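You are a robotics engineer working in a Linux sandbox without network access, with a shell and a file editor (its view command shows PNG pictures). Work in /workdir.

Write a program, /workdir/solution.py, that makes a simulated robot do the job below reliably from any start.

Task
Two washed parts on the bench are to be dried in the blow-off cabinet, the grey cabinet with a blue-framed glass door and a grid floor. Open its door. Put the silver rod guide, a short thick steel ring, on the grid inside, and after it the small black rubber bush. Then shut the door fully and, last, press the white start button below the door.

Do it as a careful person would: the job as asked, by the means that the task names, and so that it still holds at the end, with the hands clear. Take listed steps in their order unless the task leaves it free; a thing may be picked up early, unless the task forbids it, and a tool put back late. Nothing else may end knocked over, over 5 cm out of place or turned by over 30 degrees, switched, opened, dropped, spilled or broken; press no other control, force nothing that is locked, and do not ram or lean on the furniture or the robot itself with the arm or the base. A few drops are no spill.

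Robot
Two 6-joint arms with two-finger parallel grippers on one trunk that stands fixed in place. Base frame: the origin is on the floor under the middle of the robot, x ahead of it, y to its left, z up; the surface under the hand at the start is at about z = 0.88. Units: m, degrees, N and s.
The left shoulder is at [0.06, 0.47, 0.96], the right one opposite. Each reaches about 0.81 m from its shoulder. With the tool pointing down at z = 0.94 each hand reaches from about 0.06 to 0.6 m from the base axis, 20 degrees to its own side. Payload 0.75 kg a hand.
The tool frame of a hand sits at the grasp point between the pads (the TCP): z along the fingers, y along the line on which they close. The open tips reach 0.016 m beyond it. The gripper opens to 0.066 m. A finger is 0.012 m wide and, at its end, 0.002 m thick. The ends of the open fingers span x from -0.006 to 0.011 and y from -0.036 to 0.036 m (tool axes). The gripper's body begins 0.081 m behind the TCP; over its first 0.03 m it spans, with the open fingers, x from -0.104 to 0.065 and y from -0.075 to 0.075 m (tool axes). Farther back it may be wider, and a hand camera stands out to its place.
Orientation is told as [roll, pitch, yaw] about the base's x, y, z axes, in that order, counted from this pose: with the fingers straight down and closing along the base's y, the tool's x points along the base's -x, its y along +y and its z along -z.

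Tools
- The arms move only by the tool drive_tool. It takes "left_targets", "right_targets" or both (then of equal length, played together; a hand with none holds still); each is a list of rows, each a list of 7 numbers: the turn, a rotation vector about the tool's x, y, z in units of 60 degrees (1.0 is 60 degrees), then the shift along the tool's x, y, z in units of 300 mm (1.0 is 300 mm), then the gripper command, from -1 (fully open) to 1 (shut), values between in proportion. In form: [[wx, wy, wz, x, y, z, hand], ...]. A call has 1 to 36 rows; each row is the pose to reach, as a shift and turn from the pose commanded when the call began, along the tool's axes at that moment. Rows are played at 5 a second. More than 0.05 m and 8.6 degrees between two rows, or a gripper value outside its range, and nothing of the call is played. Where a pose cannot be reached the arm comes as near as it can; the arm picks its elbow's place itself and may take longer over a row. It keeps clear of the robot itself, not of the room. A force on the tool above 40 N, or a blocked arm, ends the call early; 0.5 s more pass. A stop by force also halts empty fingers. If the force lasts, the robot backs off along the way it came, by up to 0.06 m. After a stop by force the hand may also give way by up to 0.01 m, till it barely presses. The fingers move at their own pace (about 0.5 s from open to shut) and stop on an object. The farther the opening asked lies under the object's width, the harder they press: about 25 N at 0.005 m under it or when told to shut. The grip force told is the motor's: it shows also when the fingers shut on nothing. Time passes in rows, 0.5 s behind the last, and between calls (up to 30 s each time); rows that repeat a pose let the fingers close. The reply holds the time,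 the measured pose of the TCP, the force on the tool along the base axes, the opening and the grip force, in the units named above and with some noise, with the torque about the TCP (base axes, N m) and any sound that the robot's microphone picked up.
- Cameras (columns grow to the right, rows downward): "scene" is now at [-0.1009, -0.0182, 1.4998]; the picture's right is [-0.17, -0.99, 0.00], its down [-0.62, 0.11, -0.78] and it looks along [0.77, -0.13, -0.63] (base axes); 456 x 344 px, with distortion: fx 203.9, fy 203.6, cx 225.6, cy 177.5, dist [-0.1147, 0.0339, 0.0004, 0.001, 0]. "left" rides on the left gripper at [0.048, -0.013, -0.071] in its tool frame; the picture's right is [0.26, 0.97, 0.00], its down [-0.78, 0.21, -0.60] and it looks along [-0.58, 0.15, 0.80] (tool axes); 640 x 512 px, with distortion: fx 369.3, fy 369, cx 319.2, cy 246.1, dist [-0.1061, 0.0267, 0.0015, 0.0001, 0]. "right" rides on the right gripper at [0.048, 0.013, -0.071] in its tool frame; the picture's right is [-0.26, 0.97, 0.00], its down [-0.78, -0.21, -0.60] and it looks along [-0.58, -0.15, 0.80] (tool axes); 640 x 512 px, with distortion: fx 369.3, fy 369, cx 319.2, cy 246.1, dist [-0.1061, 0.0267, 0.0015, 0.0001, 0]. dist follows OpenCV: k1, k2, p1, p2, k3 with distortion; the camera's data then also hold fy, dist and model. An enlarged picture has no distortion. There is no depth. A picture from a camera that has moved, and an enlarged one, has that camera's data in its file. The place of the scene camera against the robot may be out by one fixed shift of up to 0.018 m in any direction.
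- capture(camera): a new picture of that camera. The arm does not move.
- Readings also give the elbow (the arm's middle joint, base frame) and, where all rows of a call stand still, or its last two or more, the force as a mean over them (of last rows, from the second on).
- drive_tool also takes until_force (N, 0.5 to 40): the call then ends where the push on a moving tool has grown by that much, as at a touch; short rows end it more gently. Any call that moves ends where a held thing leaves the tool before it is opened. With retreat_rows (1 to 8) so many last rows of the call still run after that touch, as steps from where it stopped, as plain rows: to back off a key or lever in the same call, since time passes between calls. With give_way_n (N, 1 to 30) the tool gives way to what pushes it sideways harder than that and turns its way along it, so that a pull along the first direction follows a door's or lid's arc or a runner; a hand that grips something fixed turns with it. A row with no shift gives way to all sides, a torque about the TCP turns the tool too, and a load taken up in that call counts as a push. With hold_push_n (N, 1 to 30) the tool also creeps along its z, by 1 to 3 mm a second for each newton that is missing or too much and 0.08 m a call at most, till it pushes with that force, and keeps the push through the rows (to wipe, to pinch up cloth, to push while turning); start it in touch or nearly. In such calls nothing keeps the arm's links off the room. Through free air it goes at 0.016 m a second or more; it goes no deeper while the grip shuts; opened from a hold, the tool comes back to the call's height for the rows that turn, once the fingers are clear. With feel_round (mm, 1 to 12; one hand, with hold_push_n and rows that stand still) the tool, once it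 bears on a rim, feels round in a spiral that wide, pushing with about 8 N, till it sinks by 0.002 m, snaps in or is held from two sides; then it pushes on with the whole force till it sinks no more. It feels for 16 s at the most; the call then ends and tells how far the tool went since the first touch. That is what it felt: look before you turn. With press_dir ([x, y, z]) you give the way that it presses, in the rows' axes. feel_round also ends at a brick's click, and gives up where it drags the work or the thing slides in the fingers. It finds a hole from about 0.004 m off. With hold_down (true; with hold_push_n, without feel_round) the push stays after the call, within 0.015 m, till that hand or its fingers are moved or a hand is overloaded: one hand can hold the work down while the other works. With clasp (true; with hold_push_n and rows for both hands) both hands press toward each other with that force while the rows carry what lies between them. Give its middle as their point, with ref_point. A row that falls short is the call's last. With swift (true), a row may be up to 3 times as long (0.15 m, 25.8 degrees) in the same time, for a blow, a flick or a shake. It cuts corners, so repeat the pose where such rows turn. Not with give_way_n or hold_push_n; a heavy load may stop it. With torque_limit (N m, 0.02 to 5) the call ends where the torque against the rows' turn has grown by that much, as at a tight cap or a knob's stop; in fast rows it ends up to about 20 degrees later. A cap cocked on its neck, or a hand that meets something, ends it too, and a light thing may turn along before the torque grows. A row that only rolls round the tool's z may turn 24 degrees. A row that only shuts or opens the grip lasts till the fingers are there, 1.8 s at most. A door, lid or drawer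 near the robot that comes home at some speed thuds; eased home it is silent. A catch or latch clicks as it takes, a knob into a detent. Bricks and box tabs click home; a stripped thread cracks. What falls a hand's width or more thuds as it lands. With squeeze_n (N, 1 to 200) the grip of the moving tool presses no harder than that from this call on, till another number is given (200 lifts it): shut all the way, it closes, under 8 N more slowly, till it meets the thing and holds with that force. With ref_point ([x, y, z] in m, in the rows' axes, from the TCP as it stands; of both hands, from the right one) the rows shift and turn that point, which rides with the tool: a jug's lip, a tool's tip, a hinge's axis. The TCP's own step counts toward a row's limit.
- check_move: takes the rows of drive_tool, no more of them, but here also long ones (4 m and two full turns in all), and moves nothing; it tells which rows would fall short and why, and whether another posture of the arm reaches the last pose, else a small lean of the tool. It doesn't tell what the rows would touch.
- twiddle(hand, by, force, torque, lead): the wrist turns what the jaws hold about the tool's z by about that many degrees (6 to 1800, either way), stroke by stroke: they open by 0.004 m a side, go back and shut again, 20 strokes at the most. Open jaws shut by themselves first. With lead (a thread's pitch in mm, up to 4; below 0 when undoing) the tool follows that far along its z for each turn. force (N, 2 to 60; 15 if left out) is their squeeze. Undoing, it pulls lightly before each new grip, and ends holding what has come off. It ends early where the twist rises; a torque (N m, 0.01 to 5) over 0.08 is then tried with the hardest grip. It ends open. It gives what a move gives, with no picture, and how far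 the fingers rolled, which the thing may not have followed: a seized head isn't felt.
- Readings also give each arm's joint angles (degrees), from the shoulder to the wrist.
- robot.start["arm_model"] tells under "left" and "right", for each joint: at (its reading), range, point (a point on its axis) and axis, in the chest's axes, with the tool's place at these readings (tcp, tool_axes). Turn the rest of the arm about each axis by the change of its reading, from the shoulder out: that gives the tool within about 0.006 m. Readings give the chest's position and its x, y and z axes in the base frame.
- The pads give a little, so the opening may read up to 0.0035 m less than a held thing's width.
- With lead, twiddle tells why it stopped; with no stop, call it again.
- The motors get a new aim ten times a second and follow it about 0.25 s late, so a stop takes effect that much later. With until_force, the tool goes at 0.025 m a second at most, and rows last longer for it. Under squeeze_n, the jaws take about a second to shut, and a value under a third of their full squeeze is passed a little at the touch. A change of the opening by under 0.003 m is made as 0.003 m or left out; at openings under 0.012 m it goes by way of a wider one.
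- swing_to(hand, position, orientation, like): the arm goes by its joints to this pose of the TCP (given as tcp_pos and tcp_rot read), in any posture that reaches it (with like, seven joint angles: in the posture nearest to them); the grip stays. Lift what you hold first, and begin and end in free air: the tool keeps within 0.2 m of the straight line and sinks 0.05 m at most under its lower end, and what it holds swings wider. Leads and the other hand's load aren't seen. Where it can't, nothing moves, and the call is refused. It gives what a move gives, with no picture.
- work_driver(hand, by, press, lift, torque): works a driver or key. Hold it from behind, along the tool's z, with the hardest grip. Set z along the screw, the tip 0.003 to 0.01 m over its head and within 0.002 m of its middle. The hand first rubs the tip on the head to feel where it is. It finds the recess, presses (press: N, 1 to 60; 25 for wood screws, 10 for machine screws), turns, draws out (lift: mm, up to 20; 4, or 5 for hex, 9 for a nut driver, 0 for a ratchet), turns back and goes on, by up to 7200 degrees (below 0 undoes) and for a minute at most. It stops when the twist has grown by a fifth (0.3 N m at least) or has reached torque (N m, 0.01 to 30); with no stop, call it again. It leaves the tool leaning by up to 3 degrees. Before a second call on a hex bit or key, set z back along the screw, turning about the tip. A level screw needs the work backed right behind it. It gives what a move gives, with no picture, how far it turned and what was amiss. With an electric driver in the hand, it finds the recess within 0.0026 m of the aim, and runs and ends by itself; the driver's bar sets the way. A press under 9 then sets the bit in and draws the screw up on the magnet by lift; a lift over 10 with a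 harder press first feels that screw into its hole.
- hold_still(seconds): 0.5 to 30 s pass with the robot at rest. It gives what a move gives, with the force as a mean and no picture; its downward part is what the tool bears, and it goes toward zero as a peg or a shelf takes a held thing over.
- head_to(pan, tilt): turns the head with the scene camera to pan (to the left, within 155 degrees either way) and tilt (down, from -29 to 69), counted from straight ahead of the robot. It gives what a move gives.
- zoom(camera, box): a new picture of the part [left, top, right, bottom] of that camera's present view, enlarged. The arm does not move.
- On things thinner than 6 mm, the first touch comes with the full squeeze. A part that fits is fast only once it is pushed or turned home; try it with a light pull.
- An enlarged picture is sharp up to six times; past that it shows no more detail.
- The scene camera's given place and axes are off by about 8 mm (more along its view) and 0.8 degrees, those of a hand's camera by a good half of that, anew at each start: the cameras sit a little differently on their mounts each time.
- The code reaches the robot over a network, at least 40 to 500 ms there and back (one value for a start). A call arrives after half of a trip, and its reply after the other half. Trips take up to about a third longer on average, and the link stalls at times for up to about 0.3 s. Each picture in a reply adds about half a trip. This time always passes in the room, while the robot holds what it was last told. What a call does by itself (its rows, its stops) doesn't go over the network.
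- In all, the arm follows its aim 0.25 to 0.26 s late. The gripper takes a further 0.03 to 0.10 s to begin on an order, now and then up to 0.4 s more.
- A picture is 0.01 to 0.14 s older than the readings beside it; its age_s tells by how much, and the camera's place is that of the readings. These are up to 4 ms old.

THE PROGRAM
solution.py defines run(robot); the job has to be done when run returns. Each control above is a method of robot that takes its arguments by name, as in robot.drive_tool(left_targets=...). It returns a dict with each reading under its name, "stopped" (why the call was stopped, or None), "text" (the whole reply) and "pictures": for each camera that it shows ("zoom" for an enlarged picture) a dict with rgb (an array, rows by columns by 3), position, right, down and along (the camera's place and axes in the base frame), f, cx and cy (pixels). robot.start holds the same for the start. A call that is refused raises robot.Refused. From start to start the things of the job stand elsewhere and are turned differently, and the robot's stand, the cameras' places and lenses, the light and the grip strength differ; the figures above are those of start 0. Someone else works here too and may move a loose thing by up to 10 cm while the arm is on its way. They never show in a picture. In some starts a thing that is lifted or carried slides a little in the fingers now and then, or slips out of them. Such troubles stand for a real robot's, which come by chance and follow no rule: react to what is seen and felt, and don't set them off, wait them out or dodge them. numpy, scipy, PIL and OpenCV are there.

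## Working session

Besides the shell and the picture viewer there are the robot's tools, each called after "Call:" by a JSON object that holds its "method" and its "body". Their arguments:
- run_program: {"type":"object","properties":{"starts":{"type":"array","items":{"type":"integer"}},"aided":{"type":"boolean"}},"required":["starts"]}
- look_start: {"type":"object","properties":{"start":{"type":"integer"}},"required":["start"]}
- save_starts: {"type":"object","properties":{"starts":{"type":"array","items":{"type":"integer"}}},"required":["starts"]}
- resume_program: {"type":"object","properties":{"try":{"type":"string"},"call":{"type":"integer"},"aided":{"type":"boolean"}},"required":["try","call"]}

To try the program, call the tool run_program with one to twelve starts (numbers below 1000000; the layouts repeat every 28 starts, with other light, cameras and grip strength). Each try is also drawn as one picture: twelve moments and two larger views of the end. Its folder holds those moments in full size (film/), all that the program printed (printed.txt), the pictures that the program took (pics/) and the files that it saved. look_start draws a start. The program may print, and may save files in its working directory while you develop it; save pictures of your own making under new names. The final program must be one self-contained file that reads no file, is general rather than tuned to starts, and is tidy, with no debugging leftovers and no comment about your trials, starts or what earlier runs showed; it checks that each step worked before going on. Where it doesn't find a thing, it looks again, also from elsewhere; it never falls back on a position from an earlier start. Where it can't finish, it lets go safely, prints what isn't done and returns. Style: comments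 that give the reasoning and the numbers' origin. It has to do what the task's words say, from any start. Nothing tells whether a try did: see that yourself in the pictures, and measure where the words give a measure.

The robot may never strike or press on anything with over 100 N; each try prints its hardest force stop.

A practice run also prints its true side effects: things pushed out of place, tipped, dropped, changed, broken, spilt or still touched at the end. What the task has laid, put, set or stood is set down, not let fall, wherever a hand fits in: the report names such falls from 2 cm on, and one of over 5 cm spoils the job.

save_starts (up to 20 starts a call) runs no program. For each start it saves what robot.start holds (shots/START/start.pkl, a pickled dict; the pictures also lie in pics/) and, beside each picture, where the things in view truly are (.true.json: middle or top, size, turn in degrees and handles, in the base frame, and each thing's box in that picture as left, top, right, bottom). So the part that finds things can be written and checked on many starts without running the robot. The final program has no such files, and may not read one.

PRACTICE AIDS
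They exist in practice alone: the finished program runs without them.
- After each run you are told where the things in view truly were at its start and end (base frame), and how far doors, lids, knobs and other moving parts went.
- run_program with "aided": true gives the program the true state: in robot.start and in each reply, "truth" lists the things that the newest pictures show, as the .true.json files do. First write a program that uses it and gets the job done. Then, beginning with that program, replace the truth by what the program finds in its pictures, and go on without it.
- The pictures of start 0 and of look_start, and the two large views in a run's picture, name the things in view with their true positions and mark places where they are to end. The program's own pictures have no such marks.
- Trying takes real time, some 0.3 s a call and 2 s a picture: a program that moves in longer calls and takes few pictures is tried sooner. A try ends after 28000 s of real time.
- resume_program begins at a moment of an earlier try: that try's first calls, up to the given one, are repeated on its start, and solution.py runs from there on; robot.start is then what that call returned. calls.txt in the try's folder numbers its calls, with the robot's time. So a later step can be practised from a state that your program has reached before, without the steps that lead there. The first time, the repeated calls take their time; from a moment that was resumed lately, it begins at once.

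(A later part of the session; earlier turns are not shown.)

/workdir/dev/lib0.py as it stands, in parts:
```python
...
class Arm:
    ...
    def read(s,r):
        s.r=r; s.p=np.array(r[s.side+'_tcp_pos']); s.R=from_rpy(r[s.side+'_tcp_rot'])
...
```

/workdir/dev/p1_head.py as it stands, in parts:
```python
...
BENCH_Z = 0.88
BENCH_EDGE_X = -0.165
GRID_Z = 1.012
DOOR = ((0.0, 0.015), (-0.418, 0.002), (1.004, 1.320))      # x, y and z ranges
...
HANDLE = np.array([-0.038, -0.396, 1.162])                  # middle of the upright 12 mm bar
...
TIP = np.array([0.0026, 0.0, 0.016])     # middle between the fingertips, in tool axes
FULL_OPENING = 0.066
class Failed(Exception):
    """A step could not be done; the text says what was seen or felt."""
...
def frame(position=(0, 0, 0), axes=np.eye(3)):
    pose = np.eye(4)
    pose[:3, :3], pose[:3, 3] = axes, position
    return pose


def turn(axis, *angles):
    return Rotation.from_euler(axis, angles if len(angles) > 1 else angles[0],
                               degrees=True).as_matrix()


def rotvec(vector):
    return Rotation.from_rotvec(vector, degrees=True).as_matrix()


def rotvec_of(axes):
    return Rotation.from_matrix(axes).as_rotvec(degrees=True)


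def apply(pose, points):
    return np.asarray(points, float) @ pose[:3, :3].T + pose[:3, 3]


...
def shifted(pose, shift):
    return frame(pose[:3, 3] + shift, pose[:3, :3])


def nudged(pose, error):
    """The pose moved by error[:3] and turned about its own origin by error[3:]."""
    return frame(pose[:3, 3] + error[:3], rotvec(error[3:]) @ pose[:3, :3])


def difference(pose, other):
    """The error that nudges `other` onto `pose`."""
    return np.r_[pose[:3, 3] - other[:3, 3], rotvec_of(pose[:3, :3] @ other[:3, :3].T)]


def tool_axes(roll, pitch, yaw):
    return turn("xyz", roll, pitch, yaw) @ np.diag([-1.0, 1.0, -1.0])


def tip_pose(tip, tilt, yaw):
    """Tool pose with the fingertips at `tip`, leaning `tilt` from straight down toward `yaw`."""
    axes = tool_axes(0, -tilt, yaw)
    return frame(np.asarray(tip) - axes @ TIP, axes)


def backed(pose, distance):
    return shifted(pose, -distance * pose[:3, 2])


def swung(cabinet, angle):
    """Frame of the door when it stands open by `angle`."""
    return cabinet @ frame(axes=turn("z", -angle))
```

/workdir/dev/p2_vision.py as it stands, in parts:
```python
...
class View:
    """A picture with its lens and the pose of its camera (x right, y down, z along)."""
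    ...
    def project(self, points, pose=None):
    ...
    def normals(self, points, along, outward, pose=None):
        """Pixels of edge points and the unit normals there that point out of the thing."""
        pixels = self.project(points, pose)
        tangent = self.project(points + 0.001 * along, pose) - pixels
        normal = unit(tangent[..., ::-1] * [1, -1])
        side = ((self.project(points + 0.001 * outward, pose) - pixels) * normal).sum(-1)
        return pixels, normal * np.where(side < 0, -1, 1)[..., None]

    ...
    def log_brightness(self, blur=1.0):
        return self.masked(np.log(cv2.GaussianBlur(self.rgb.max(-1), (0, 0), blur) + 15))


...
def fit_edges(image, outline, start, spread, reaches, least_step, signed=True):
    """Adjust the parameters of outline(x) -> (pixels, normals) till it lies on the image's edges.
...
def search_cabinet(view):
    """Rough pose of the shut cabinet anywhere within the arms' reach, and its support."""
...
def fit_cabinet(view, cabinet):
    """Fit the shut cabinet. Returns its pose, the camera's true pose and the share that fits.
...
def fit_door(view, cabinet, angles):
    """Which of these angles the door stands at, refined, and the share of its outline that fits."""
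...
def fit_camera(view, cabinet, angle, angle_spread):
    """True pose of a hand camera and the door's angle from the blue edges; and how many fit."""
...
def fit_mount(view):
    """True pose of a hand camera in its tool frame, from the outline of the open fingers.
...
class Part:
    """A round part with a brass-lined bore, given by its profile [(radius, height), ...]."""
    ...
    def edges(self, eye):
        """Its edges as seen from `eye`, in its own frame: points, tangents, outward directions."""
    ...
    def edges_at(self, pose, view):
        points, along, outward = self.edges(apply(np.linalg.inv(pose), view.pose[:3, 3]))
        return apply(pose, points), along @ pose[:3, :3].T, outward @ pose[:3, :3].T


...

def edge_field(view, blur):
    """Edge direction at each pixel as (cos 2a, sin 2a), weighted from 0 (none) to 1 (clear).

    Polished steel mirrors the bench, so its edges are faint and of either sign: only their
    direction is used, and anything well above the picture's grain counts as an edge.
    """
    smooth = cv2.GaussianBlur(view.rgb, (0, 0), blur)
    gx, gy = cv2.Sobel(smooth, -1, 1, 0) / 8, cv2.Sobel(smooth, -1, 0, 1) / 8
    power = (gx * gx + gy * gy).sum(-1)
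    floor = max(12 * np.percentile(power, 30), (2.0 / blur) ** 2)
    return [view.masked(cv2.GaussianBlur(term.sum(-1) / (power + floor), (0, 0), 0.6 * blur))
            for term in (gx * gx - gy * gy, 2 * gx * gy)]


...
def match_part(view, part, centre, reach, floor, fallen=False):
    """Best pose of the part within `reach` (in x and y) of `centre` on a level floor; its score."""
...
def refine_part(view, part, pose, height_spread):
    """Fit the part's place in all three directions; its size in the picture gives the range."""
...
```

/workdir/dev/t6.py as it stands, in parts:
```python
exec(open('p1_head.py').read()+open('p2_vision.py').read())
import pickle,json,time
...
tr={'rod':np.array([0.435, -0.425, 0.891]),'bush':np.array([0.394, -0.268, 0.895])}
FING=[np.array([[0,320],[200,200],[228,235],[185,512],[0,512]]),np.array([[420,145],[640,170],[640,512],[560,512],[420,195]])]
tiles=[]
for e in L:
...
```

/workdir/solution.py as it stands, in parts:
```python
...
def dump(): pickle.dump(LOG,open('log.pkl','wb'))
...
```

View /workdir/pics/a.png

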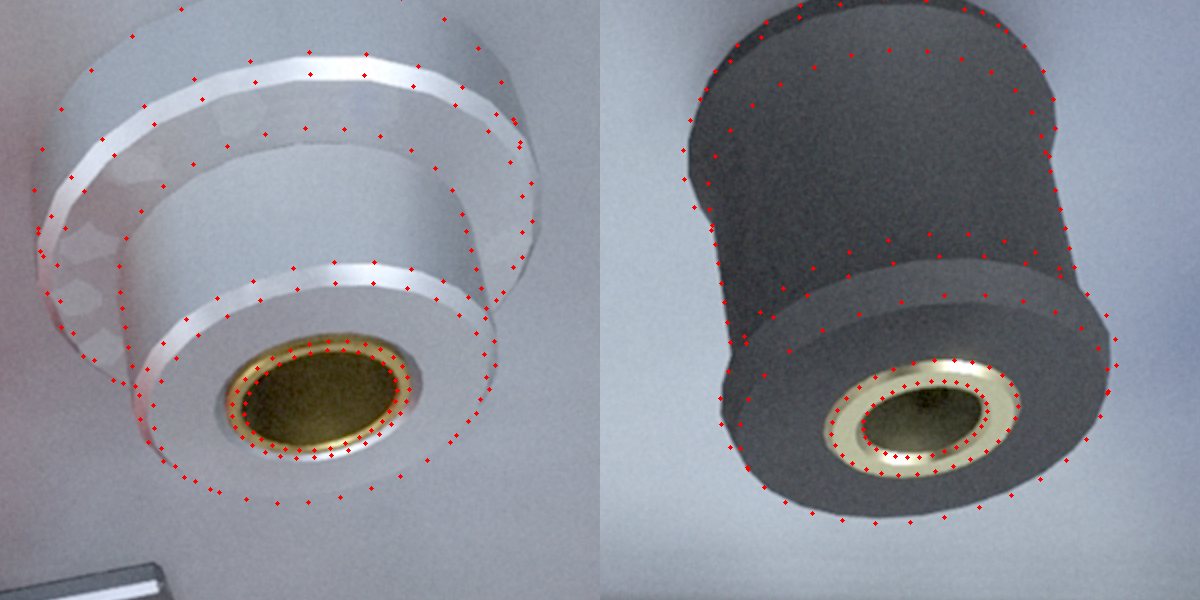

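```bash
cd /workdir/dev; cat > t7.py <<'E'
exec(open('t6.py').read().split("tiles=[]")[0])
def mk(n,z):
    if n=='rod': return Part('',[(z[0],0),(z[0],z[1]-.001),(z[0]-.001,z[1]),(z[2],z[1]),(z[2],.021),(z[2]-.001,.022)],(z[3],z[4]),False,0)
    return Part('',[(z[5],0),(z[0],z[1]),(z[2],.006),(z[2],.024),(z[0],.03-z[1]),(z[5],.03)],(z[3],z[4]),True,0)
for e in L:
    if e['tag'] in('rodz','bushz'):
        n=e['tag'][:-1]; v=View(e['pic']); z0=np.array([.0203,.009,.014,.006,.0072,0] if n=='rod' else [.0158,.0025,.0143,.005,.0075,.0145])
        P=mk(n,z0); p,s=match_part(v,P,tr[n],.03,.88); q=refine_part(v,P,p,.01)
        E0=P.edges_at(q,v)
        # linear sensitivity of the edge points to the dimensions
        pts,al,ou=P.edges(apply(np.linalg.inv(q),v.pose[:3,3])); r=np.hypot(pts[:,0],pts[:,1]); h=pts[:,2]+P.height/2
        def moved(z):
            Q=mk(n,z); A=np.vstack([P.profile,[(b,P.height) for b in P.bore]]); B=np.vstack([Q.profile,[(b,P.height) for b in Q.bore]])
            k=np.argmin((r[:,None]-A[:,0])**2*25+(h[:,None]-A[:,1])**2,1); d=(B-A)[k]
            return pts+ou*d[:,:1]+np.array([0,0,1])*d[:,1:]
        def outline(x):
            T=nudged(q,x[:6]); return v.normals(apply(T,moved(z0+x[6:])),al@T[:3,:3].T,ou@T[:3,:3].T)
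        x,f=fit_edges(v.log_brightness(1.0),outline,np.zeros(12),[.01]*3+[3,3,.01]+[.001]*6,(4,3,3,2),0.03,signed=False)
        print(n,x[:6],z0+x[6:],f.mean())
E
python3 t7.py
```

```text
rod [ 0.0033 -0.0002 -0.0026 -1.0468  1.6939  0.    ] [0.0212 0.0088 0.0149 0.0063 0.0076 0.    ] 0.8592964824120602
bush [ 0.0015  0.0005 -0.0014 -1.6225  0.822  -0.    ] [0.0159 0.003  0.0144 0.0047 0.008  0.0148] 0.9096045197740112
```

```bash
cd /workdir/dev; python3 - <<'E'
s=open('p2_vision.py').read()
a=s.index("GUIDE = "); b=s.index("def edge_field")
s=s[:a]+'''# Profiles fitted to close-ups. The guide is held by its boss, the fingertips 5 mm clear of its
# flange; the bush is held low on its waist, so that its upper lip lies over the pads.
GUIDE = Part("rod guide", [(0.0205, 0), (0.0205, 0.0077), (0.0195, 0.0087), (0.0144, 0.0087),
                           (0.0144, 0.021), (0.0134, 0.022)], (0.0061, 0.0074), False, 0.0135)
BUSH = Part("rubber bush", [(0.0148, 0), (0.016, 0.003), (0.0144, 0.006), (0.0144, 0.024),
                            (0.016, 0.027), (0.0148, 0.030)], (0.0047, 0.008), True, 0.011)


'''+s[b:]
open('p2_vision.py','w').write(s)
E
cat > p3_arm.py <<'E'
# ------------------------------------------------------------------------------- the arms

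def shell(x, y, z, step=0.0125):
    """Points over the faces of a box."""
    axes = [np.linspace(a, b, int(np.ceil((b - a) / step)) + 1) for a, b in (x, y, z)]
    points = np.array(list(itertools.product(*axes)))
    return points[((points == points.min(0)) | (points == points.max(0))).any(1)]


def finger_points(opening):
    """Edges of the two fingers, which grow from 10 x 2 mm at the tip to 65 x 42 mm at the root."""
    return np.array([[x, side * (opening / 2 + y), TIP[2] - back]
                     for back in np.linspace(0, 0.097, 9) for side in (-1, 1)
                     for x in (-0.0025 - 0.33 * back, 0.0077 + 0.24 * back)
                     for y in (0, 0.002 + 0.41 * back)])


# The gripper's body with its rails, and the bracket that stands out on its -x side.
HAND_POINTS = np.vstack([shell((-0.035, 0.065), (-0.075, 0.075), (-0.111, -0.081), 0.02),
                         shell((-0.104, -0.04), (-0.025, 0.025), (-0.13, -0.092), 0.02)])
LINK_RADIUS = 0.04
HEAD_POST = np.array([-0.21, 0.0])


class Room:
    """What the arms must keep clear of, as boxes (frame, x, y and z ranges)."""

    def __init__(self, cabinet, angle, parts=(), bench=True):
        base, door = np.eye(4), swung(cabinet, angle)
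        boxes = [
            (cabinet, (0, 0.34), DOOR[1], (0.8, GRID_Z)),                   # plinth and grid
            (cabinet, (-0.013, 0), (-0.27, -0.15), (0.9, 0.93)),            # buttons
            (cabinet, (0.015, 0.34), (-0.418, -0.398), DOOR[2]),            # side walls
            (cabinet, (0.015, 0.34), (-0.018, 0.002), DOOR[2]),
            (cabinet, (0.015, 0.34), DOOR[1], (1.30, 1.32)),                # roof
            (cabinet, (0.14, 0.34), DOOR[1], (1.25, 1.30)),                 # nozzle bar
            (door, *DOOR),
            (door, (-0.044, 0), (-0.402, -0.39), (1.105, 1.22)),            # handle
            (cabinet, (-0.005, 0.5), (-1.3, -0.565), (0.8, 1.6)),           # drill, to the right
            (cabinet, (-0.046, 0), (-0.602, -0.584), (1.18, 1.35)),         # its handle
            (cabinet, (-0.014, 0), (-0.87, -0.745), (0.9, 0.93)),           # its buttons
            (cabinet, (-0.11, 0.5), (0.12, 1.2), (0.0, 0.95)),              # salt spray chamber
            (cabinet, (0.05, 0.5), (0.12, 0.45), (0.9, 1.08)),              # glassware on it
            (base, (-0.25, 0.16), (-0.62, 0.62), (0, 0.835)),               # own platform
            (base, HEAD_POST[0] + np.array([-0.03, 0.03]), (-0.03, 0.03), (0.8, 1.6)),
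            (base, (-0.27, -0.08), (-0.1, 0.1), (1.45, 1.65))]              # own head
        if bench:
            boxes.append((cabinet, (BENCH_EDGE_X, 0.6), (-1.5, 0.06), (0.8, BENCH_Z)))
        boxes += [(pose, *np.outer([part.radius, part.radius, part.height / 2], [-1, 1]))
                  for part, pose in parts]
        self.cabinet = cabinet
        self.inverses = np.array([np.linalg.inv(box[0]) for box in boxes])
        self.ranges = np.array([box[1:] for box in boxes], float)

    def distances(self, points):
        """Distance of each point from the nearest box; negative inside one."""
        local = points @ self.inverses[:, :3, :3].transpose(0, 2, 1) + self.inverses[:, None, :3, 3]
        out = np.maximum(self.ranges[:, None, :, 0] - local, local - self.ranges[:, None, :, 1])
        return (np.linalg.norm(np.maximum(out, 0), axis=2) + np.minimum(out.max(2), 0)).min(0)


class Arm:
    """One arm. Poses given to it are true poses; `error` nudges a read pose onto the true one."""

    def __init__(self, robot, side):
        self.robot, self.side = robot, side
        model = robot.start["arm_model"][side]
        points = np.array(model["point"])
        self.shoulder = points[1] + robot.start["chest position"]
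        upper, fore, hand = points[3] - points[1], points[5] - points[3], model["tcp"] - points[5]
        self.upper, self.fore, self.hand = np.linalg.norm([upper, fore, hand], axis=1)
        # The shoulder reads zero with the upper arm this many degrees above level.
        self.upright = np.degrees(np.arcsin(upper[2] / self.upper)) + model["at"][1]
        self.limits = np.array(model["range"])[[0, 1, 3, 4, 5, 6]]
        self.error = np.zeros(6)
        self.take(robot.start)
        self.command, self.wanted_opening = self.read, FULL_OPENING
        self.load = np.zeros((0, 3))    # points of a held part, in tool axes

    def take(self, reply):
        self.reply = reply
        self.read = frame(reply[f"{self.side}_tcp_pos"], tool_axes(*reply[f"{self.side}_tcp_rot"]))
        self.opening = reply[f"{self.side}_opening"]
        self.force = np.array(reply[f"{self.side}_wrist_force"])

    @property
    def pose(self):
        return nudged(self.read, self.error)

    @property
    def tip(self):
        return apply(self.pose, TIP)

    def posture(self, pose):
        """Pan, rise of upper arm and forearm, and the three wrist angles; None if out of reach."""
        wrist = backed(pose, self.hand)[:3, 3] - self.shoulder
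        span = np.linalg.norm(wrist)
        if not 0.1 < span < self.upper + self.fore:
            return None
        rise = np.arcsin(wrist[2] / span)
        at_shoulder, at_wrist = (np.arccos((a * a + span * span - b * b) / (2 * a * span))
                                 for a, b in ((self.upper, self.fore), (self.fore, self.upper)))
        pan, upper, fore = np.degrees([np.arctan2(wrist[1], wrist[0]), rise + at_shoulder,
                                       rise - at_wrist])
        m = turn("ZY", pan, -fore).T @ pose[:3, [2, 1, 0]] * [1, 1, -1]
        return np.r_[pan, upper, fore, np.degrees([np.arctan2(m[1, 0], -m[2, 0]),
                     np.arccos(np.clip(m[0, 0], -1, 1)), np.arctan2(m[0, 1], m[0, 2])])]

    def links(self, posture):
        """Elbow, wrist and tool pose at this posture."""
        pan, upper, fore = posture[:3]
        forearm = turn("ZY", pan, -fore)
        elbow = self.shoulder + self.upper * turn("ZY", pan, -upper)[:, 0]
        wrist = elbow + self.fore * forearm[:, 0]
        axes = (forearm @ turn("XYX", *posture[3:]) * [1, 1, -1])[:, ::-1]
        return elbow, wrist, frame(wrist + self.hand * axes[:, 2], axes)

    def ease(self, posture):
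        """Degrees to spare before a joint's end, a straight wrist or a wrist over the shoulder."""
        if posture is None:
            return -90.0
        pan, upper, fore, roll, bend, twist = posture
        joints = np.array([pan, self.upright - upper, 90 - self.upright + upper - fore,
                           roll, bend, twist])
        off_axis = np.hypot(*(self.links(posture)[1] - self.shoulder)[:2])
        # Near the pan axis, and with the wrist rolled over, small moves need wide swings.
        return min((joints - self.limits[:, 0]).min(), (self.limits[:, 1] - joints).min(),
                   bend, 125 - abs(roll), 300 * (off_axis - 0.05))

    def clearance(self, room, posture, opening=None):
        """Least distance of the arm, its hand and its load from the room and from itself."""
        elbow, wrist, pose = self.links(posture)
        fingers = finger_points(self.opening if opening is None else opening)
        hand = apply(pose, np.vstack([HAND_POINTS, fingers, self.load]))
        links = np.vstack([np.linspace(elbow, wrist, 12),
                           np.linspace(wrist, backed(pose, 0.14)[:3, 3], 4)])
        own = np.vstack([np.linspace(self.shoulder - [0, 0, 0.12], self.shoulder, 5),
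                         np.linspace(self.shoulder, elbow, 8)])
        radii = np.r_[[0.065] * 5, [LINK_RADIUS] * 8]
        return min(room.distances(hand).min(), room.distances(links).min() - LINK_RADIUS,
                   (np.linalg.norm(hand[:, None] - own, axis=2) - radii).min())

    def play(self, poses, **options):
        """Send these true poses as rows. Returns why the arm was stopped, or None."""
        grip = float(np.clip(1 - 2 * self.wanted_opening / FULL_OPENING, -1, 1))
        aims = [nudged(pose, -self.error) for pose in poses]
        for first in range(0, len(aims), 36):
            batch = aims[first:first + 36]
            steps = [np.linalg.inv(self.command) @ aim for aim in batch]
            rows = [np.r_[rotvec_of(step[:3, :3]) / 60, step[:3, 3] / 0.3, grip].tolist()
                    for step in steps]
            self.take(self.robot.drive_tool(**{f"{self.side}_targets": rows}, **options))
            if self.reply["stopped"]:
                self.command = self.read
                return self.reply["stopped"]
            self.command = batch[-1]
        return None

    @property
    def aim(self):
        """The true pose that the motors are asked for."""
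        return nudged(self.command, self.error)

    def move(self, *poses, speed=0.12, rest=1, **options):
        """Go along straight lines through these poses, at 5 rows a second."""
        rows = [self.aim]
        for pose in poses:
            start = rows[-1]
            step = difference(pose, start)
            count = int(np.ceil(max(5 * np.linalg.norm(step[:3]) / speed,
                                    np.linalg.norm(step[3:]) / 6, 1)))
            rows += [nudged(start, step * (k + 1) / count) for k in range(count)]
        return self.play(rows[1:] + rows[-1:] * rest, **options)

    def settle(self, pose, tolerance=0.002, speed=0.06, **options):
        """Move to the pose and make up for what friction leaves the arm short of it."""
        stopped = self.move(pose, speed=speed, **options)
        for _ in range(3):
            miss = pose[:3, 3] - self.pose[:3, 3]
            if stopped or np.linalg.norm(miss) < tolerance:
                break
            # The arm trails by 15 mm at most; asking for more would only press on something.
            lead = self.aim[:3, 3] + miss - pose[:3, 3]
            lead *= min(1.0, 0.018 / np.linalg.norm(lead))
            stopped = self.move(shifted(pose, lead), speed=speed, **options)
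        return stopped

    def grip(self, opening):
        self.wanted_opening = opening
        self.play([self.aim] * 3)

    def sweep(self, postures):
        """Postures along straight lines in joint space, at most 30 mm and 6 degrees apart."""
        path = [postures[0]]
        for a, b in zip(postures, postures[1:]):
            probes = [self.links(q)[2] for q in np.linspace(a, b, 7)]
            steps = np.array([difference(*pair) for pair in zip(probes[1:], probes)])
            count = max(6 * np.linalg.norm(steps[:, :3], axis=1).max() / 0.03,
                        np.linalg.norm(steps[:, 3:], axis=1).max(), np.abs(b - a).max() / 8, 1)
            path += list(np.linspace(a, b, int(np.ceil(count)) + 1)[1:])
        return path

    def plan(self, room, goal, margin=0.025):
        """Shortest of a set of detours to the goal that keeps the margin, or else the widest."""
        start = self.aim
        ends = [self.posture(start), self.posture(goal)]
        if ends[0] is None or ends[1] is None:
            raise Failed(f"the {self.side} hand cannot reach {goal[:3, 3].round(3)}")
        # A way that starts or ends close to something cannot keep more than that.
        margin = min(margin, *(self.clearance(room, end) - 0.002 for end in ends))

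        def detours(pose):
            poses = [shifted(backed(pose, back), room.cabinet[:3, :3] @ [-out, 0, up])
                     for back, out, up in itertools.product((0, 0.07), (0, 0.05, 0.1),
                                                            (-0.06, 0, 0.06, 0.13))]
            vias = [(self.posture(via), via[:3, 3]) for via in poses]
            return [(q, place) for q, place in vias
                    if self.ease(q) > 5 and self.clearance(room, q) >= margin]

        def width(path, floor):
            least = np.inf
            for posture in path[len(path) // 2:] + path[:len(path) // 2]:
                least = min(least, self.clearance(room, posture))
                if least < floor:
                    break
            return least

        best = self.sweep(ends)
        widest = width(best, -np.inf)
        if widest < margin:
            pairs = sorted(itertools.product(detours(start), detours(goal)), key=lambda pair: sum(
                np.linalg.norm(np.diff([start[:3, 3], pair[0][1], pair[1][1], goal[:3, 3]],
                                       axis=0), axis=1)))
            for (leave, _), (arrive, _) in pairs:
                path = self.sweep([ends[0], leave, arrive, ends[1]])
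                clear = width(path, widest)
                if clear > widest:
                    best, widest = path, clear
                if widest >= margin:
                    break
        if widest < min(margin, 0.008) - 0.002:
            raise Failed(f"no clear way for the {self.side} hand to {goal[:3, 3].round(3)}")
        return [self.links(posture)[2] for posture in best[1:]]

    def travel(self, room, goal):
        """Go to the goal through free air."""
        stopped = self.play(self.plan(room, goal) + [goal])
        if stopped:
            raise Failed(f"the {self.side} arm was stopped on its way: {stopped}")


E
cat > p4_job.py <<'E'
# -------------------------------------------------------------------------------- the job

AJAR = 42       # the handle is pulled this far; beyond it the wrist would near the head's post
WIDE_OPEN = 92
NEARLY_SHUT = 28


class Job:
    def __init__(self, robot):
        self.robot = robot
        self.right, self.left = Arm(robot, "right"), Arm(robot, "left")
        self.cabinet, self.angle = None, 0.0
        self.places = {}                # where each part was last seen
        self.head_fix = np.eye(3)       # turn of the scene camera on its mount
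        self.head_lift = np.zeros(3)
        self.mount_fix, self.mount_share = np.eye(4), 0.0
        self.mount = None               # the right hand's camera in its tool frame

    # -- looking

    def glance(self, point, width):
        """Turn the head to a point and return a picture that spans `width` there."""
        start = self.robot.start["pictures"]["scene"]
        offset = point[:2] - HEAD_POST
        ahead = np.linalg.norm(offset) - np.linalg.norm(start["position"][:2] - HEAD_POST)
        below = start["position"][2] - point[2]
        self.robot.head_to(pan=float(np.degrees(np.arctan2(offset[1], offset[0]))),
                           tilt=float(np.clip(np.degrees(np.arctan2(below, ahead)), -25, 68)))
        size = np.array(start["rgb"].shape[1::-1])
        half = start["f"] * width / 2 / np.hypot(ahead, below) * size / size[0]
        view = self.enlarge("scene", np.array([start["cx"], start["cy"]]), half, size)
        view.pose = frame(view.pose[:3, 3] + self.head_lift, view.pose[:3, :3] @ self.head_fix)
        return view

    def enlarge(self, camera, centre, half, size):
        box = np.r_[np.maximum(centre - half, 0), np.minimum(centre + half, size)]
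        reply = self.robot.zoom(camera=camera, box=[int(edge) for edge in box])
        return View(reply["pictures"]["zoom"])

    def hand_view(self):
        """Picture of the right hand's camera at its true pose, with the fingers blanked out."""
        arm = self.right
        view = View(self.robot.capture(camera="right")["pictures"]["right"])
        if self.mount_share < 0.93 and arm.opening > FULL_OPENING - 0.001:
            self.calibrate_mount(view, arm.read)
        view.pose = arm.pose @ self.mount
        fingers = finger_points(arm.opening)
        fingers = fingers[fingers[:, 2] > -0.05]
        hidden = np.zeros(view.hidden.shape, np.uint8)
        for side in (-1, 1):
            pixels = view.project(fingers[side * fingers[:, 1] >= 0], self.mount)
            cv2.fillConvexPoly(hidden, cv2.convexHull(pixels.astype(np.int32)), 1)
        view.hidden = cv2.dilate(hidden, np.ones((9, 9))) > 0
        return view

    def calibrate_mount(self, view, tool):
        view.pose = np.linalg.inv(tool) @ view.pose
        mount, share = fit_mount(view)
        if share >= self.mount_share:
            self.mount, self.mount_share = mount if share > 0.7 else view.pose, share

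    def sight_cabinet(self, angle_spread=0.01):
        """Learn the right hand's error from its view of the cabinet. False if too little shows."""
        view = self.hand_view()
        camera, angle, count = fit_camera(view, self.cabinet, self.angle, angle_spread)
        error = difference(camera @ np.linalg.inv(self.mount), self.right.read)
        if count < 30 or np.linalg.norm(error[:3]) > 0.06 or np.linalg.norm(error[3:]) > 10:
            return False
        self.right.error, self.angle = error, angle
        return True

    def find_cabinet(self):
        view = View(self.robot.start["pictures"]["scene"])
        for pan, tilt in ((0, 38), (-25, 35), (25, 35), (0, 25), (None, None)):
            rough, support = search_cabinet(view)
            if support > 0.6:
                close = self.glance(apply(rough, [0, -0.208, 1.1]), 0.75)
                self.cabinet, camera, share = fit_cabinet(close, rough)
                if share > 0.6:
                    self.head_lift = camera[:3, 3] - close.pose[:3, 3]
                    self.head_fix = close.pose[:3, :3].T @ camera[:3, :3]
                    self.calibrate_mount(View(self.robot.start["pictures"]["right"]),
                                         self.right.read)
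                    return
            if pan is not None:
                self.robot.head_to(pan=pan, tilt=tilt)
                view = View(self.robot.capture(camera="scene")["pictures"]["scene"])
        raise Failed("the cabinet with the blue door is not in sight")

    def see_door(self, expected):
        """Measure the door's angle, looking first where it is expected."""
        for guess, width in ((expected, 0.8), (45, 1.2), (0, 0.8), (90, 1.2)):
            view = self.glance(apply(swung(self.cabinet, guess), [0, -0.21, 1.13]), width)
            angle, share = fit_door(view, self.cabinet, np.arange(0, 111, 1.0))
            if share > 0.3:
                self.angle = angle
                return angle
        raise Failed("the door's outline cannot be made out")

    # -- moving about

    def room(self, without=None, bench=True):
        return Room(self.cabinet, self.angle,
                    [item for item in self.places.items() if item[0] is not without], bench)

    def at_cabinet(self, tip, tilt, yaw):
        return self.cabinet @ tip_pose(tip, tilt, yaw)

    def at_door(self, angle, tip, tilt, yaw):
        """Like at_cabinet, but the tip (not the yaw) is given in the frame of the opened door."""
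        return self.at_cabinet(turn("z", -angle) @ tip, tilt, yaw)

    def park(self):
        """Put the right hand where it hides neither the bench nor the cabinet from the head."""
        front = self.cabinet[0, 3]
        self.right.travel(self.room(), tip_pose([front - 0.16, self.right.shoulder[1], 1.08], 20, 0))

    # -- the door

    def pull_handle(self):
        arm = self.right

        def on_handle(angle):
            # The bar lies 14 mm behind the fingertips. The hand keeps its heading while the
            # round bar turns between the pads, as the wrist could not follow the door round.
            yaw = 20 - 0.25 * angle
            tip = turn("z", -angle) @ HANDLE + 0.014 * turn("z", yaw)[:, 0]
            return self.at_cabinet(tip, 62, yaw)

        arm.grip(FULL_OPENING)
        arm.travel(self.room(), backed(on_handle(self.angle), 0.13))
        spread = 0.01 if self.angle < 1 else 2
        self.sight_cabinet(spread)
        arm.move(backed(on_handle(self.angle), 0.07))
        self.sight_cabinet(spread)
        arm.wanted_opening = 0.045
        arm.settle(on_handle(self.angle), 0.004)
        arm.grip(0)
        if 0.006 < arm.opening < 0.018:
            arm.move(*map(on_handle, np.linspace(self.angle, self.angle + 6, 4)[1:]), speed=0.03)
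            arm.move(*map(on_handle, np.linspace(self.angle + 6, AJAR, 10)[1:]), speed=0.08)
        arm.grip(0.036)
        arm.move(backed(arm.aim, 0.07), speed=0.08)
        self.see_door(AJAR)

    def push_open(self):
        """Reach round the door's free edge and push its frame from the inside."""
        arm = self.right

        def behind(angle, gap, radius=0.388):
            return self.at_door(angle, [DOOR[0][1] + gap, -radius, 1.16], 62, 75 + angle / 10)

        arm.grip(0)
        arm.travel(self.room(), self.at_door(self.angle, [-0.02, -0.5, 1.16], 55, 50))
        arm.travel(self.room(), behind(self.angle, 0.045))
        arm.move(*(behind(angle, 0) for angle in np.linspace(self.angle, WIDE_OPEN - 6, 12)),
                 behind(WIDE_OPEN - 5, 0), speed=0.07, rest=0)
        arm.move(behind(WIDE_OPEN, 0), speed=0.03)
        arm.move(behind(WIDE_OPEN, 0.07))
        self.angle = WIDE_OPEN
        self.park()
        self.see_door(WIDE_OPEN)

    def open_door(self):
        for _ in range(5):
            if self.angle < 30:
                self.pull_handle()
            else:
                self.push_open()
            if self.angle > WIDE_OPEN - 10:
                return
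        raise Failed(f"the door stays at {self.angle:.0f} degrees")

    def swing_back(self):
        """Push the open door back with the left hand, which is on its outer side."""
        arm, home = self.left, self.left.aim

        def outside(angle, gap):
            return self.at_door(angle, [-gap, -0.26, 1.033], 57, -angle - 15)

        arm.grip(0)
        arm.travel(self.room(), outside(self.angle, 0.05))
        arm.move(*(outside(angle, 0) for angle in np.linspace(self.angle, NEARLY_SHUT + 6, 14)),
                 speed=0.05, rest=0)
        arm.move(outside(NEARLY_SHUT, 0), speed=0.02)
        arm.move(outside(NEARLY_SHUT, 0.06))
        self.angle = NEARLY_SHUT
        arm.travel(self.room(), home)
        self.see_door(NEARLY_SHUT)

    def press_home(self):
        """Push the door shut at its top corner, with the tool nearly level and so at its stiffest."""
        arm = self.right

        def outside(angle, gap):
            return self.at_door(angle, [-gap, -0.38, 1.285], 80, 5)

        arm.grip(0)
        arm.travel(self.room(), outside(self.angle, 0.05))
        arm.move(*(outside(angle, 0) for angle in np.linspace(self.angle, min(self.angle, 4), 8)),
                 speed=0.06, rest=0)
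        arm.move(outside(0, 0.01), speed=0.02, rest=0)
        for gap in (0, -0.005, -0.01, -0.015, -0.02):
            if arm.move(outside(0, gap), speed=0.02, rest=2):
                break
        arm.move(outside(0, 0.08))
        self.angle = 0
        self.park()
        self.see_door(0)

    def shut_door(self):
        for _ in range(5):
            if self.angle > NEARLY_SHUT + 12:
                self.swing_back()
            else:
                self.press_home()
                if self.angle < 0.8:
                    return
        raise Failed(f"the door stays open by {self.angle:.1f} degrees")


E
cat > wrap.py <<'E'

# ---- development wrapper
import pickle as _pk, sys as _sys
np.set_printoptions(precision=4,suppress=True,linewidth=200)
_TRUTH={}; _LOG=[]; _JOB=[]
class _Spy:
    def __init__(s,r): s._r=r; s.start=r.start; s.Refused=r.Refused; s.n=0; s._t(r.start)
    def _t(s,r):
        for t in r.get('truth') or []: _TRUTH[t['name']]=t
    def __getattr__(s,name):
        f=getattr(s._r,name)
        def call(**kw):
            r=f(**kw); s.n+=1; s._t(r)
            fr=_sys._getframe(1); names=[]
            while fr and len(names)<5: names.append(fr.f_code.co_name); fr=fr.f_back
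            names='<'.join(n for n in names if n not in('play','run','_main','<module>','call'))[:44]
            extra={a:b for a,b in r.items() if not a.startswith(('left_','right_','chest','head','time','text','pict','truth','stopped')) and 'joints allow' not in a and 'cx and cy' not in a}
            if name=='drive_tool':
                k='left' if 'left_targets' in kw else 'right'; j=r[k+'_joint angles']; lag=''
                if _JOB:
                    a=getattr(_JOB[0],k); row=np.array(kw[k+'_targets'][-1]); c=a.command@frame(row[3:6]*.3,rotvec(row[:3]*60))
                    d=difference(frame(r[k+'_tcp_pos'],tool_axes(*r[k+'_tcp_rot'])),c); lag=f'lag {(d[:3]*1000).round().astype(int)} {np.linalg.norm(d[3:]):.1f}'
                print(f"#{s.n} {r['time_s']} {names} {k[0]}{len(kw[k+'_targets'])} p{np.round(r[k+'_tcp_pos'],3)} {lag} F{np.round(r[k+'_wrist_force']).astype(int)} o{r[k+'_opening']*1000:.1f} g{r[k+'_gripper_force']:.0f} J{np.round(j[:2]+j[3:]).astype(int)}",('STOP '+str(r['stopped'])) if r['stopped'] else '',extra or '')
            elif extra or r.get('stopped'): print(f'#{s.n}',name,extra,r.get('stopped'))
            for c,p in (r.get('pictures') or {}).items():
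                J=_JOB[0] if _JOB else None
                _LOG.append(dict(n=s.n,who=names,cam=kw.get('camera'),pic=p,truth=dict(_TRUTH),state=J and dict(cabinet=J.cabinet,angle=J.angle,read=J.right.read,error=J.right.error.copy(),opening=J.right.opening,mount=J.mount,head_fix=J.head_fix,head_lift=J.head_lift,places={k.name:v for k,v in J.places.items()})))
            return r
        return call
def _trace(obj,name,fmt):
    f=getattr(obj,name) if not isinstance(obj,dict) else obj[name]
    def g(*a,**k):
        r=f(*a,**k); print('   >',name,fmt(r,*a,**k)); return r
    if isinstance(obj,dict): obj[name]=g
    else: setattr(obj,name,g)
def _err(e): return f'{(e[:3]*1000).round(1)} {e[3:].round(1)}'
def _door(): return _TRUTH.get('blow-off cabinet door',{}).get('now')
def _cab(c):
    p=_TRUTH.get('blow-off cabinet door',{}).get('pivot'); return f'{c[:2,3]} yaw {rotvec_of(c[:3,:3])[2]:.2f} true {p}'
def _rel(part,pose):
    if pose is None: return 'none'
    J=_JOB[0]; q=apply(np.linalg.inv(J.cabinet),pose[:3,3]); t=_TRUTH.get('test bush' if part.dark else 'wet rod guide'); p=_TRUTH.get('blow-off cabinet door',{}).get('pivot')
    return f'{part.name} rel {q.round(4)} up {pose[2,2]:.2f}'+(f' off {((q-(np.array(t["centre"])-[p[0],p[1],0]))*1000).round(1)} tilt {t.get("tilt")}' if t and p else '')
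_trace(globals(),'fit_cabinet',lambda r,*a:f'{_cab(r[0])} share {r[2]:.2f}')
_trace(globals(),'fit_mount',lambda r,v:f'{_err(difference(r[0],v.pose))} share {r[1]:.2f}')
_trace(globals(),'fit_door',lambda r,*a:f'{r[0]:.2f} share {r[1]:.2f} true {_door()}')
_trace(globals(),'fit_camera',lambda r,*a:f'{_err(difference(r[0]@np.linalg.inv(_JOB[0].mount),_JOB[0].right.read))} angle {r[1]:.1f} n {r[2]}')
_trace(globals(),'match_part',lambda r,v,part,*a,**k:f'{_rel(part,r[0])} score {r[1]:.2f}')
_trace(globals(),'refine_part',lambda r,v,part,*a,**k:_rel(part,r))
_init=Job.__init__
def _ji(s,r): _init(s,r); _JOB[:]=[s]
Job.__init__=_ji
_main=run
def run(robot):
    _TRUTH.clear(); _LOG.clear(); _JOB.clear()
    try: _main(_Spy(robot))
    finally: _pk.dump(_LOG,open('log.pkl','wb'))
E
cat > e2.py <<'E'
def run(robot):
    job=Job(robot); job.find_cabinet(); job.open_door()
    job.glance(apply(job.cabinet,[0.1,-0.208,1.12]),0.6)
    job.right.grip(FULL_OPENING)
    job.right.travel(job.room(),job.at_cabinet([-0.12,-0.25,1.12],75,5)); job.hand_view()
    job.right.travel(job.room(),job.at_cabinet([-0.08,-0.25,1.07],40,30)); job.hand_view()
    job.glance(job.right.pose[:3,3]+[-0.05,-0.03,0.08],0.4)
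    job.park()
    job.shut_door()
E
cat p1_head.py p2_vision.py p3_arm.py p4_job.py e2.py wrap.py > ../solution.py
cat > fake.py <<'E'
# kinematic stand-in: checks reach and clearance of the planned moves offline
import pickle,json,sys,time
exec(''.join(open(f).read() for f in ('p1_head.py','p2_vision.py','p3_arm.py','p4_job.py')))
np.set_printoptions(precision=3,suppress=True,linewidth=200)
class Fake:
    class Refused(Exception): pass
    def __init__(s,n):
        s.start=pickle.load(open(f'/workdir/shots/{n}/start.pkl','rb')); s.r=dict(s.start); s.stats={}
    def drive_tool(s,**kw):
        k='left' if 'left_targets' in kw else 'right'; a=getattr(s.job,k); prev=a.command
        fr=sys._getframe(1); names=[]
        while fr and len(names)<4: names.append(fr.f_code.co_name); fr=fr.f_back
        key='<'.join(names[1:3])+':'+str(sys._getframe(3).f_lineno if names[2] in('settle',) else sys._getframe(2).f_lineno)
        for row in kw[k+'_targets']:
            row=np.array(row); c=a.command@frame(row[3:6]*.3,rotvec(row[:3]*60)); d=difference(c,prev); prev=c
            assert np.linalg.norm(d[:3])<=.05 and np.linalg.norm(d[3:])<=8.6,(key,d)
            q=a.posture(c); e=a.ease(q); cl=a.clearance(s.job.room(),q) if q is not None and names[1]=='travel' else 1
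            st=s.stats.setdefault(key,[99,1,0,None]); st[2]+=1; st[1]=min(st[1],cl)
            if e<st[0]: st[0]=e; st[3]=q
        rpy=Rotation.from_matrix(c[:3,:3]@np.diag([-1,1,-1])).as_euler('xyz',degrees=True)
        s.r=dict(s.r,**{k+'_tcp_pos':c[:3,3],k+'_tcp_rot':rpy,k+'_opening':max((1-row[6])*.033,s.hold)}); return s.r
def make(n):
    T={t['name']:t for c in('scene','right') for t in json.load(open(f'/workdir/shots/{n}/pics/000_{c}.true.json'))['things']}
    f=Fake(n); f.hold=0; j=Job(f); f.job=j; j.cabinet=frame([*T['blow-off cabinet door']['pivot'][:2],0])
    j.sight_cabinet=lambda *a:True
    def see(e): j.angle=e; return e
    j.see_door=see
    return f,j,T
if __name__=='__main__':
  for n in map(int,sys.argv[1:]):
    f,j,T=make(n); t=time.time(); f.hold=.012; j.pull_handle(); f.hold=0; j.push_open(); j.shut_door(); print('start',n,j.cabinet[:2,3],round(time.time()-t,1))
    for k,(e,c,r,q) in f.stats.items():
        if e<15 or c<.022 or r>30: print('  ',k,'ease',round(e),'clear',round(c,3),'rows',r,q if q is None else q.round())
E
python3 fake.py 0 1 3 6 17
```

```text
start 0 [0.475 0.058] 1.0
   move<pull_handle:633 ease 17 clear 1 rows 39 [117. 100.   7. -63. 109.  92.]
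   travel<push_open:707 ease 3 clear 0.042 rows 52 [143. 136.  22. -58. 105.  73.]
   move<push_open:633 ease 22 clear 1 rows 38 [ 40. 124.  10.  44.  54. -51.]
   travel<park:707 ease 30 clear 0.04 rows 39 [85. 97.  0. -8. 30. 10.]
   travel<swing_back:707 ease 17 clear 0.047 rows 66 [  0.  98.  19.   0. 109.   0.]
   move<swing_back:633 ease 16 clear 1 rows 56 [-69.  68. -18. -16.  16.  19.]
   travel<press_home:707 ease 10 clear 0.03 rows 32 [  0. 119.  39.   0. 109.   0.]
   move<press_home:633 ease 33 clear 1 rows 51 [ 30.  97.  12. -50.  33.  49.]
start 1 [0.475 0.158] 1.6
   move<pull_handle:633 ease 24 clear 1 rows 39 [109.  82.   7. -63. 102.  89.]
   travel<push_open:707 ease 20 clear 0.038 rows 31 [ 27. 127.   6.  53.  61. -64.]
   move<push_open:633 ease 28 clear 1 rows 38 [84. 91. -0. -4. 28.  5.]
   travel<park:707 ease 23 clear 0.029 rows 50 [ 90.  88.  -6. -14.  23.  15.]
   travel<swing_back:707 ease 17 clear 0.047 rows 59 [ -0.  98.  19.   0. 109.  -0.]
   move<swing_back:633 ease 12 clear 1 rows 56 [-66.  79. -21.  -5.  12.   6.]
   travel<press_home:707 ease 10 clear 0.031 rows 33 [  0. 127.  27.   0.  97.   0.]
   move<press_home:633 ease 37 clear 1 rows 51 [ 92.  90.  11. -80.  89.  78.]Traceback (most recent call last):
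  File "/workdir/dev/fake.py", line 31, in <module>
    f,j,T=make(n); t=time.time(); f.hold=.012; j.pull_handle(); f.hold=0; j.push_open(); j.shut_door(); print('start',n,j.cabinet[:2,3],round(time.time()-t,1))
                                                                                         ~~~~~~~~~~~^^
  File "<string>", line 927, in shut_door
  File "<string>", line 910, in press_home
  File "<string>", line 707, in travel
  File "<string>", line 702, in plan
Failed: no clear way for the right hand to [ 0.187 -0.105  1.29 ]
```

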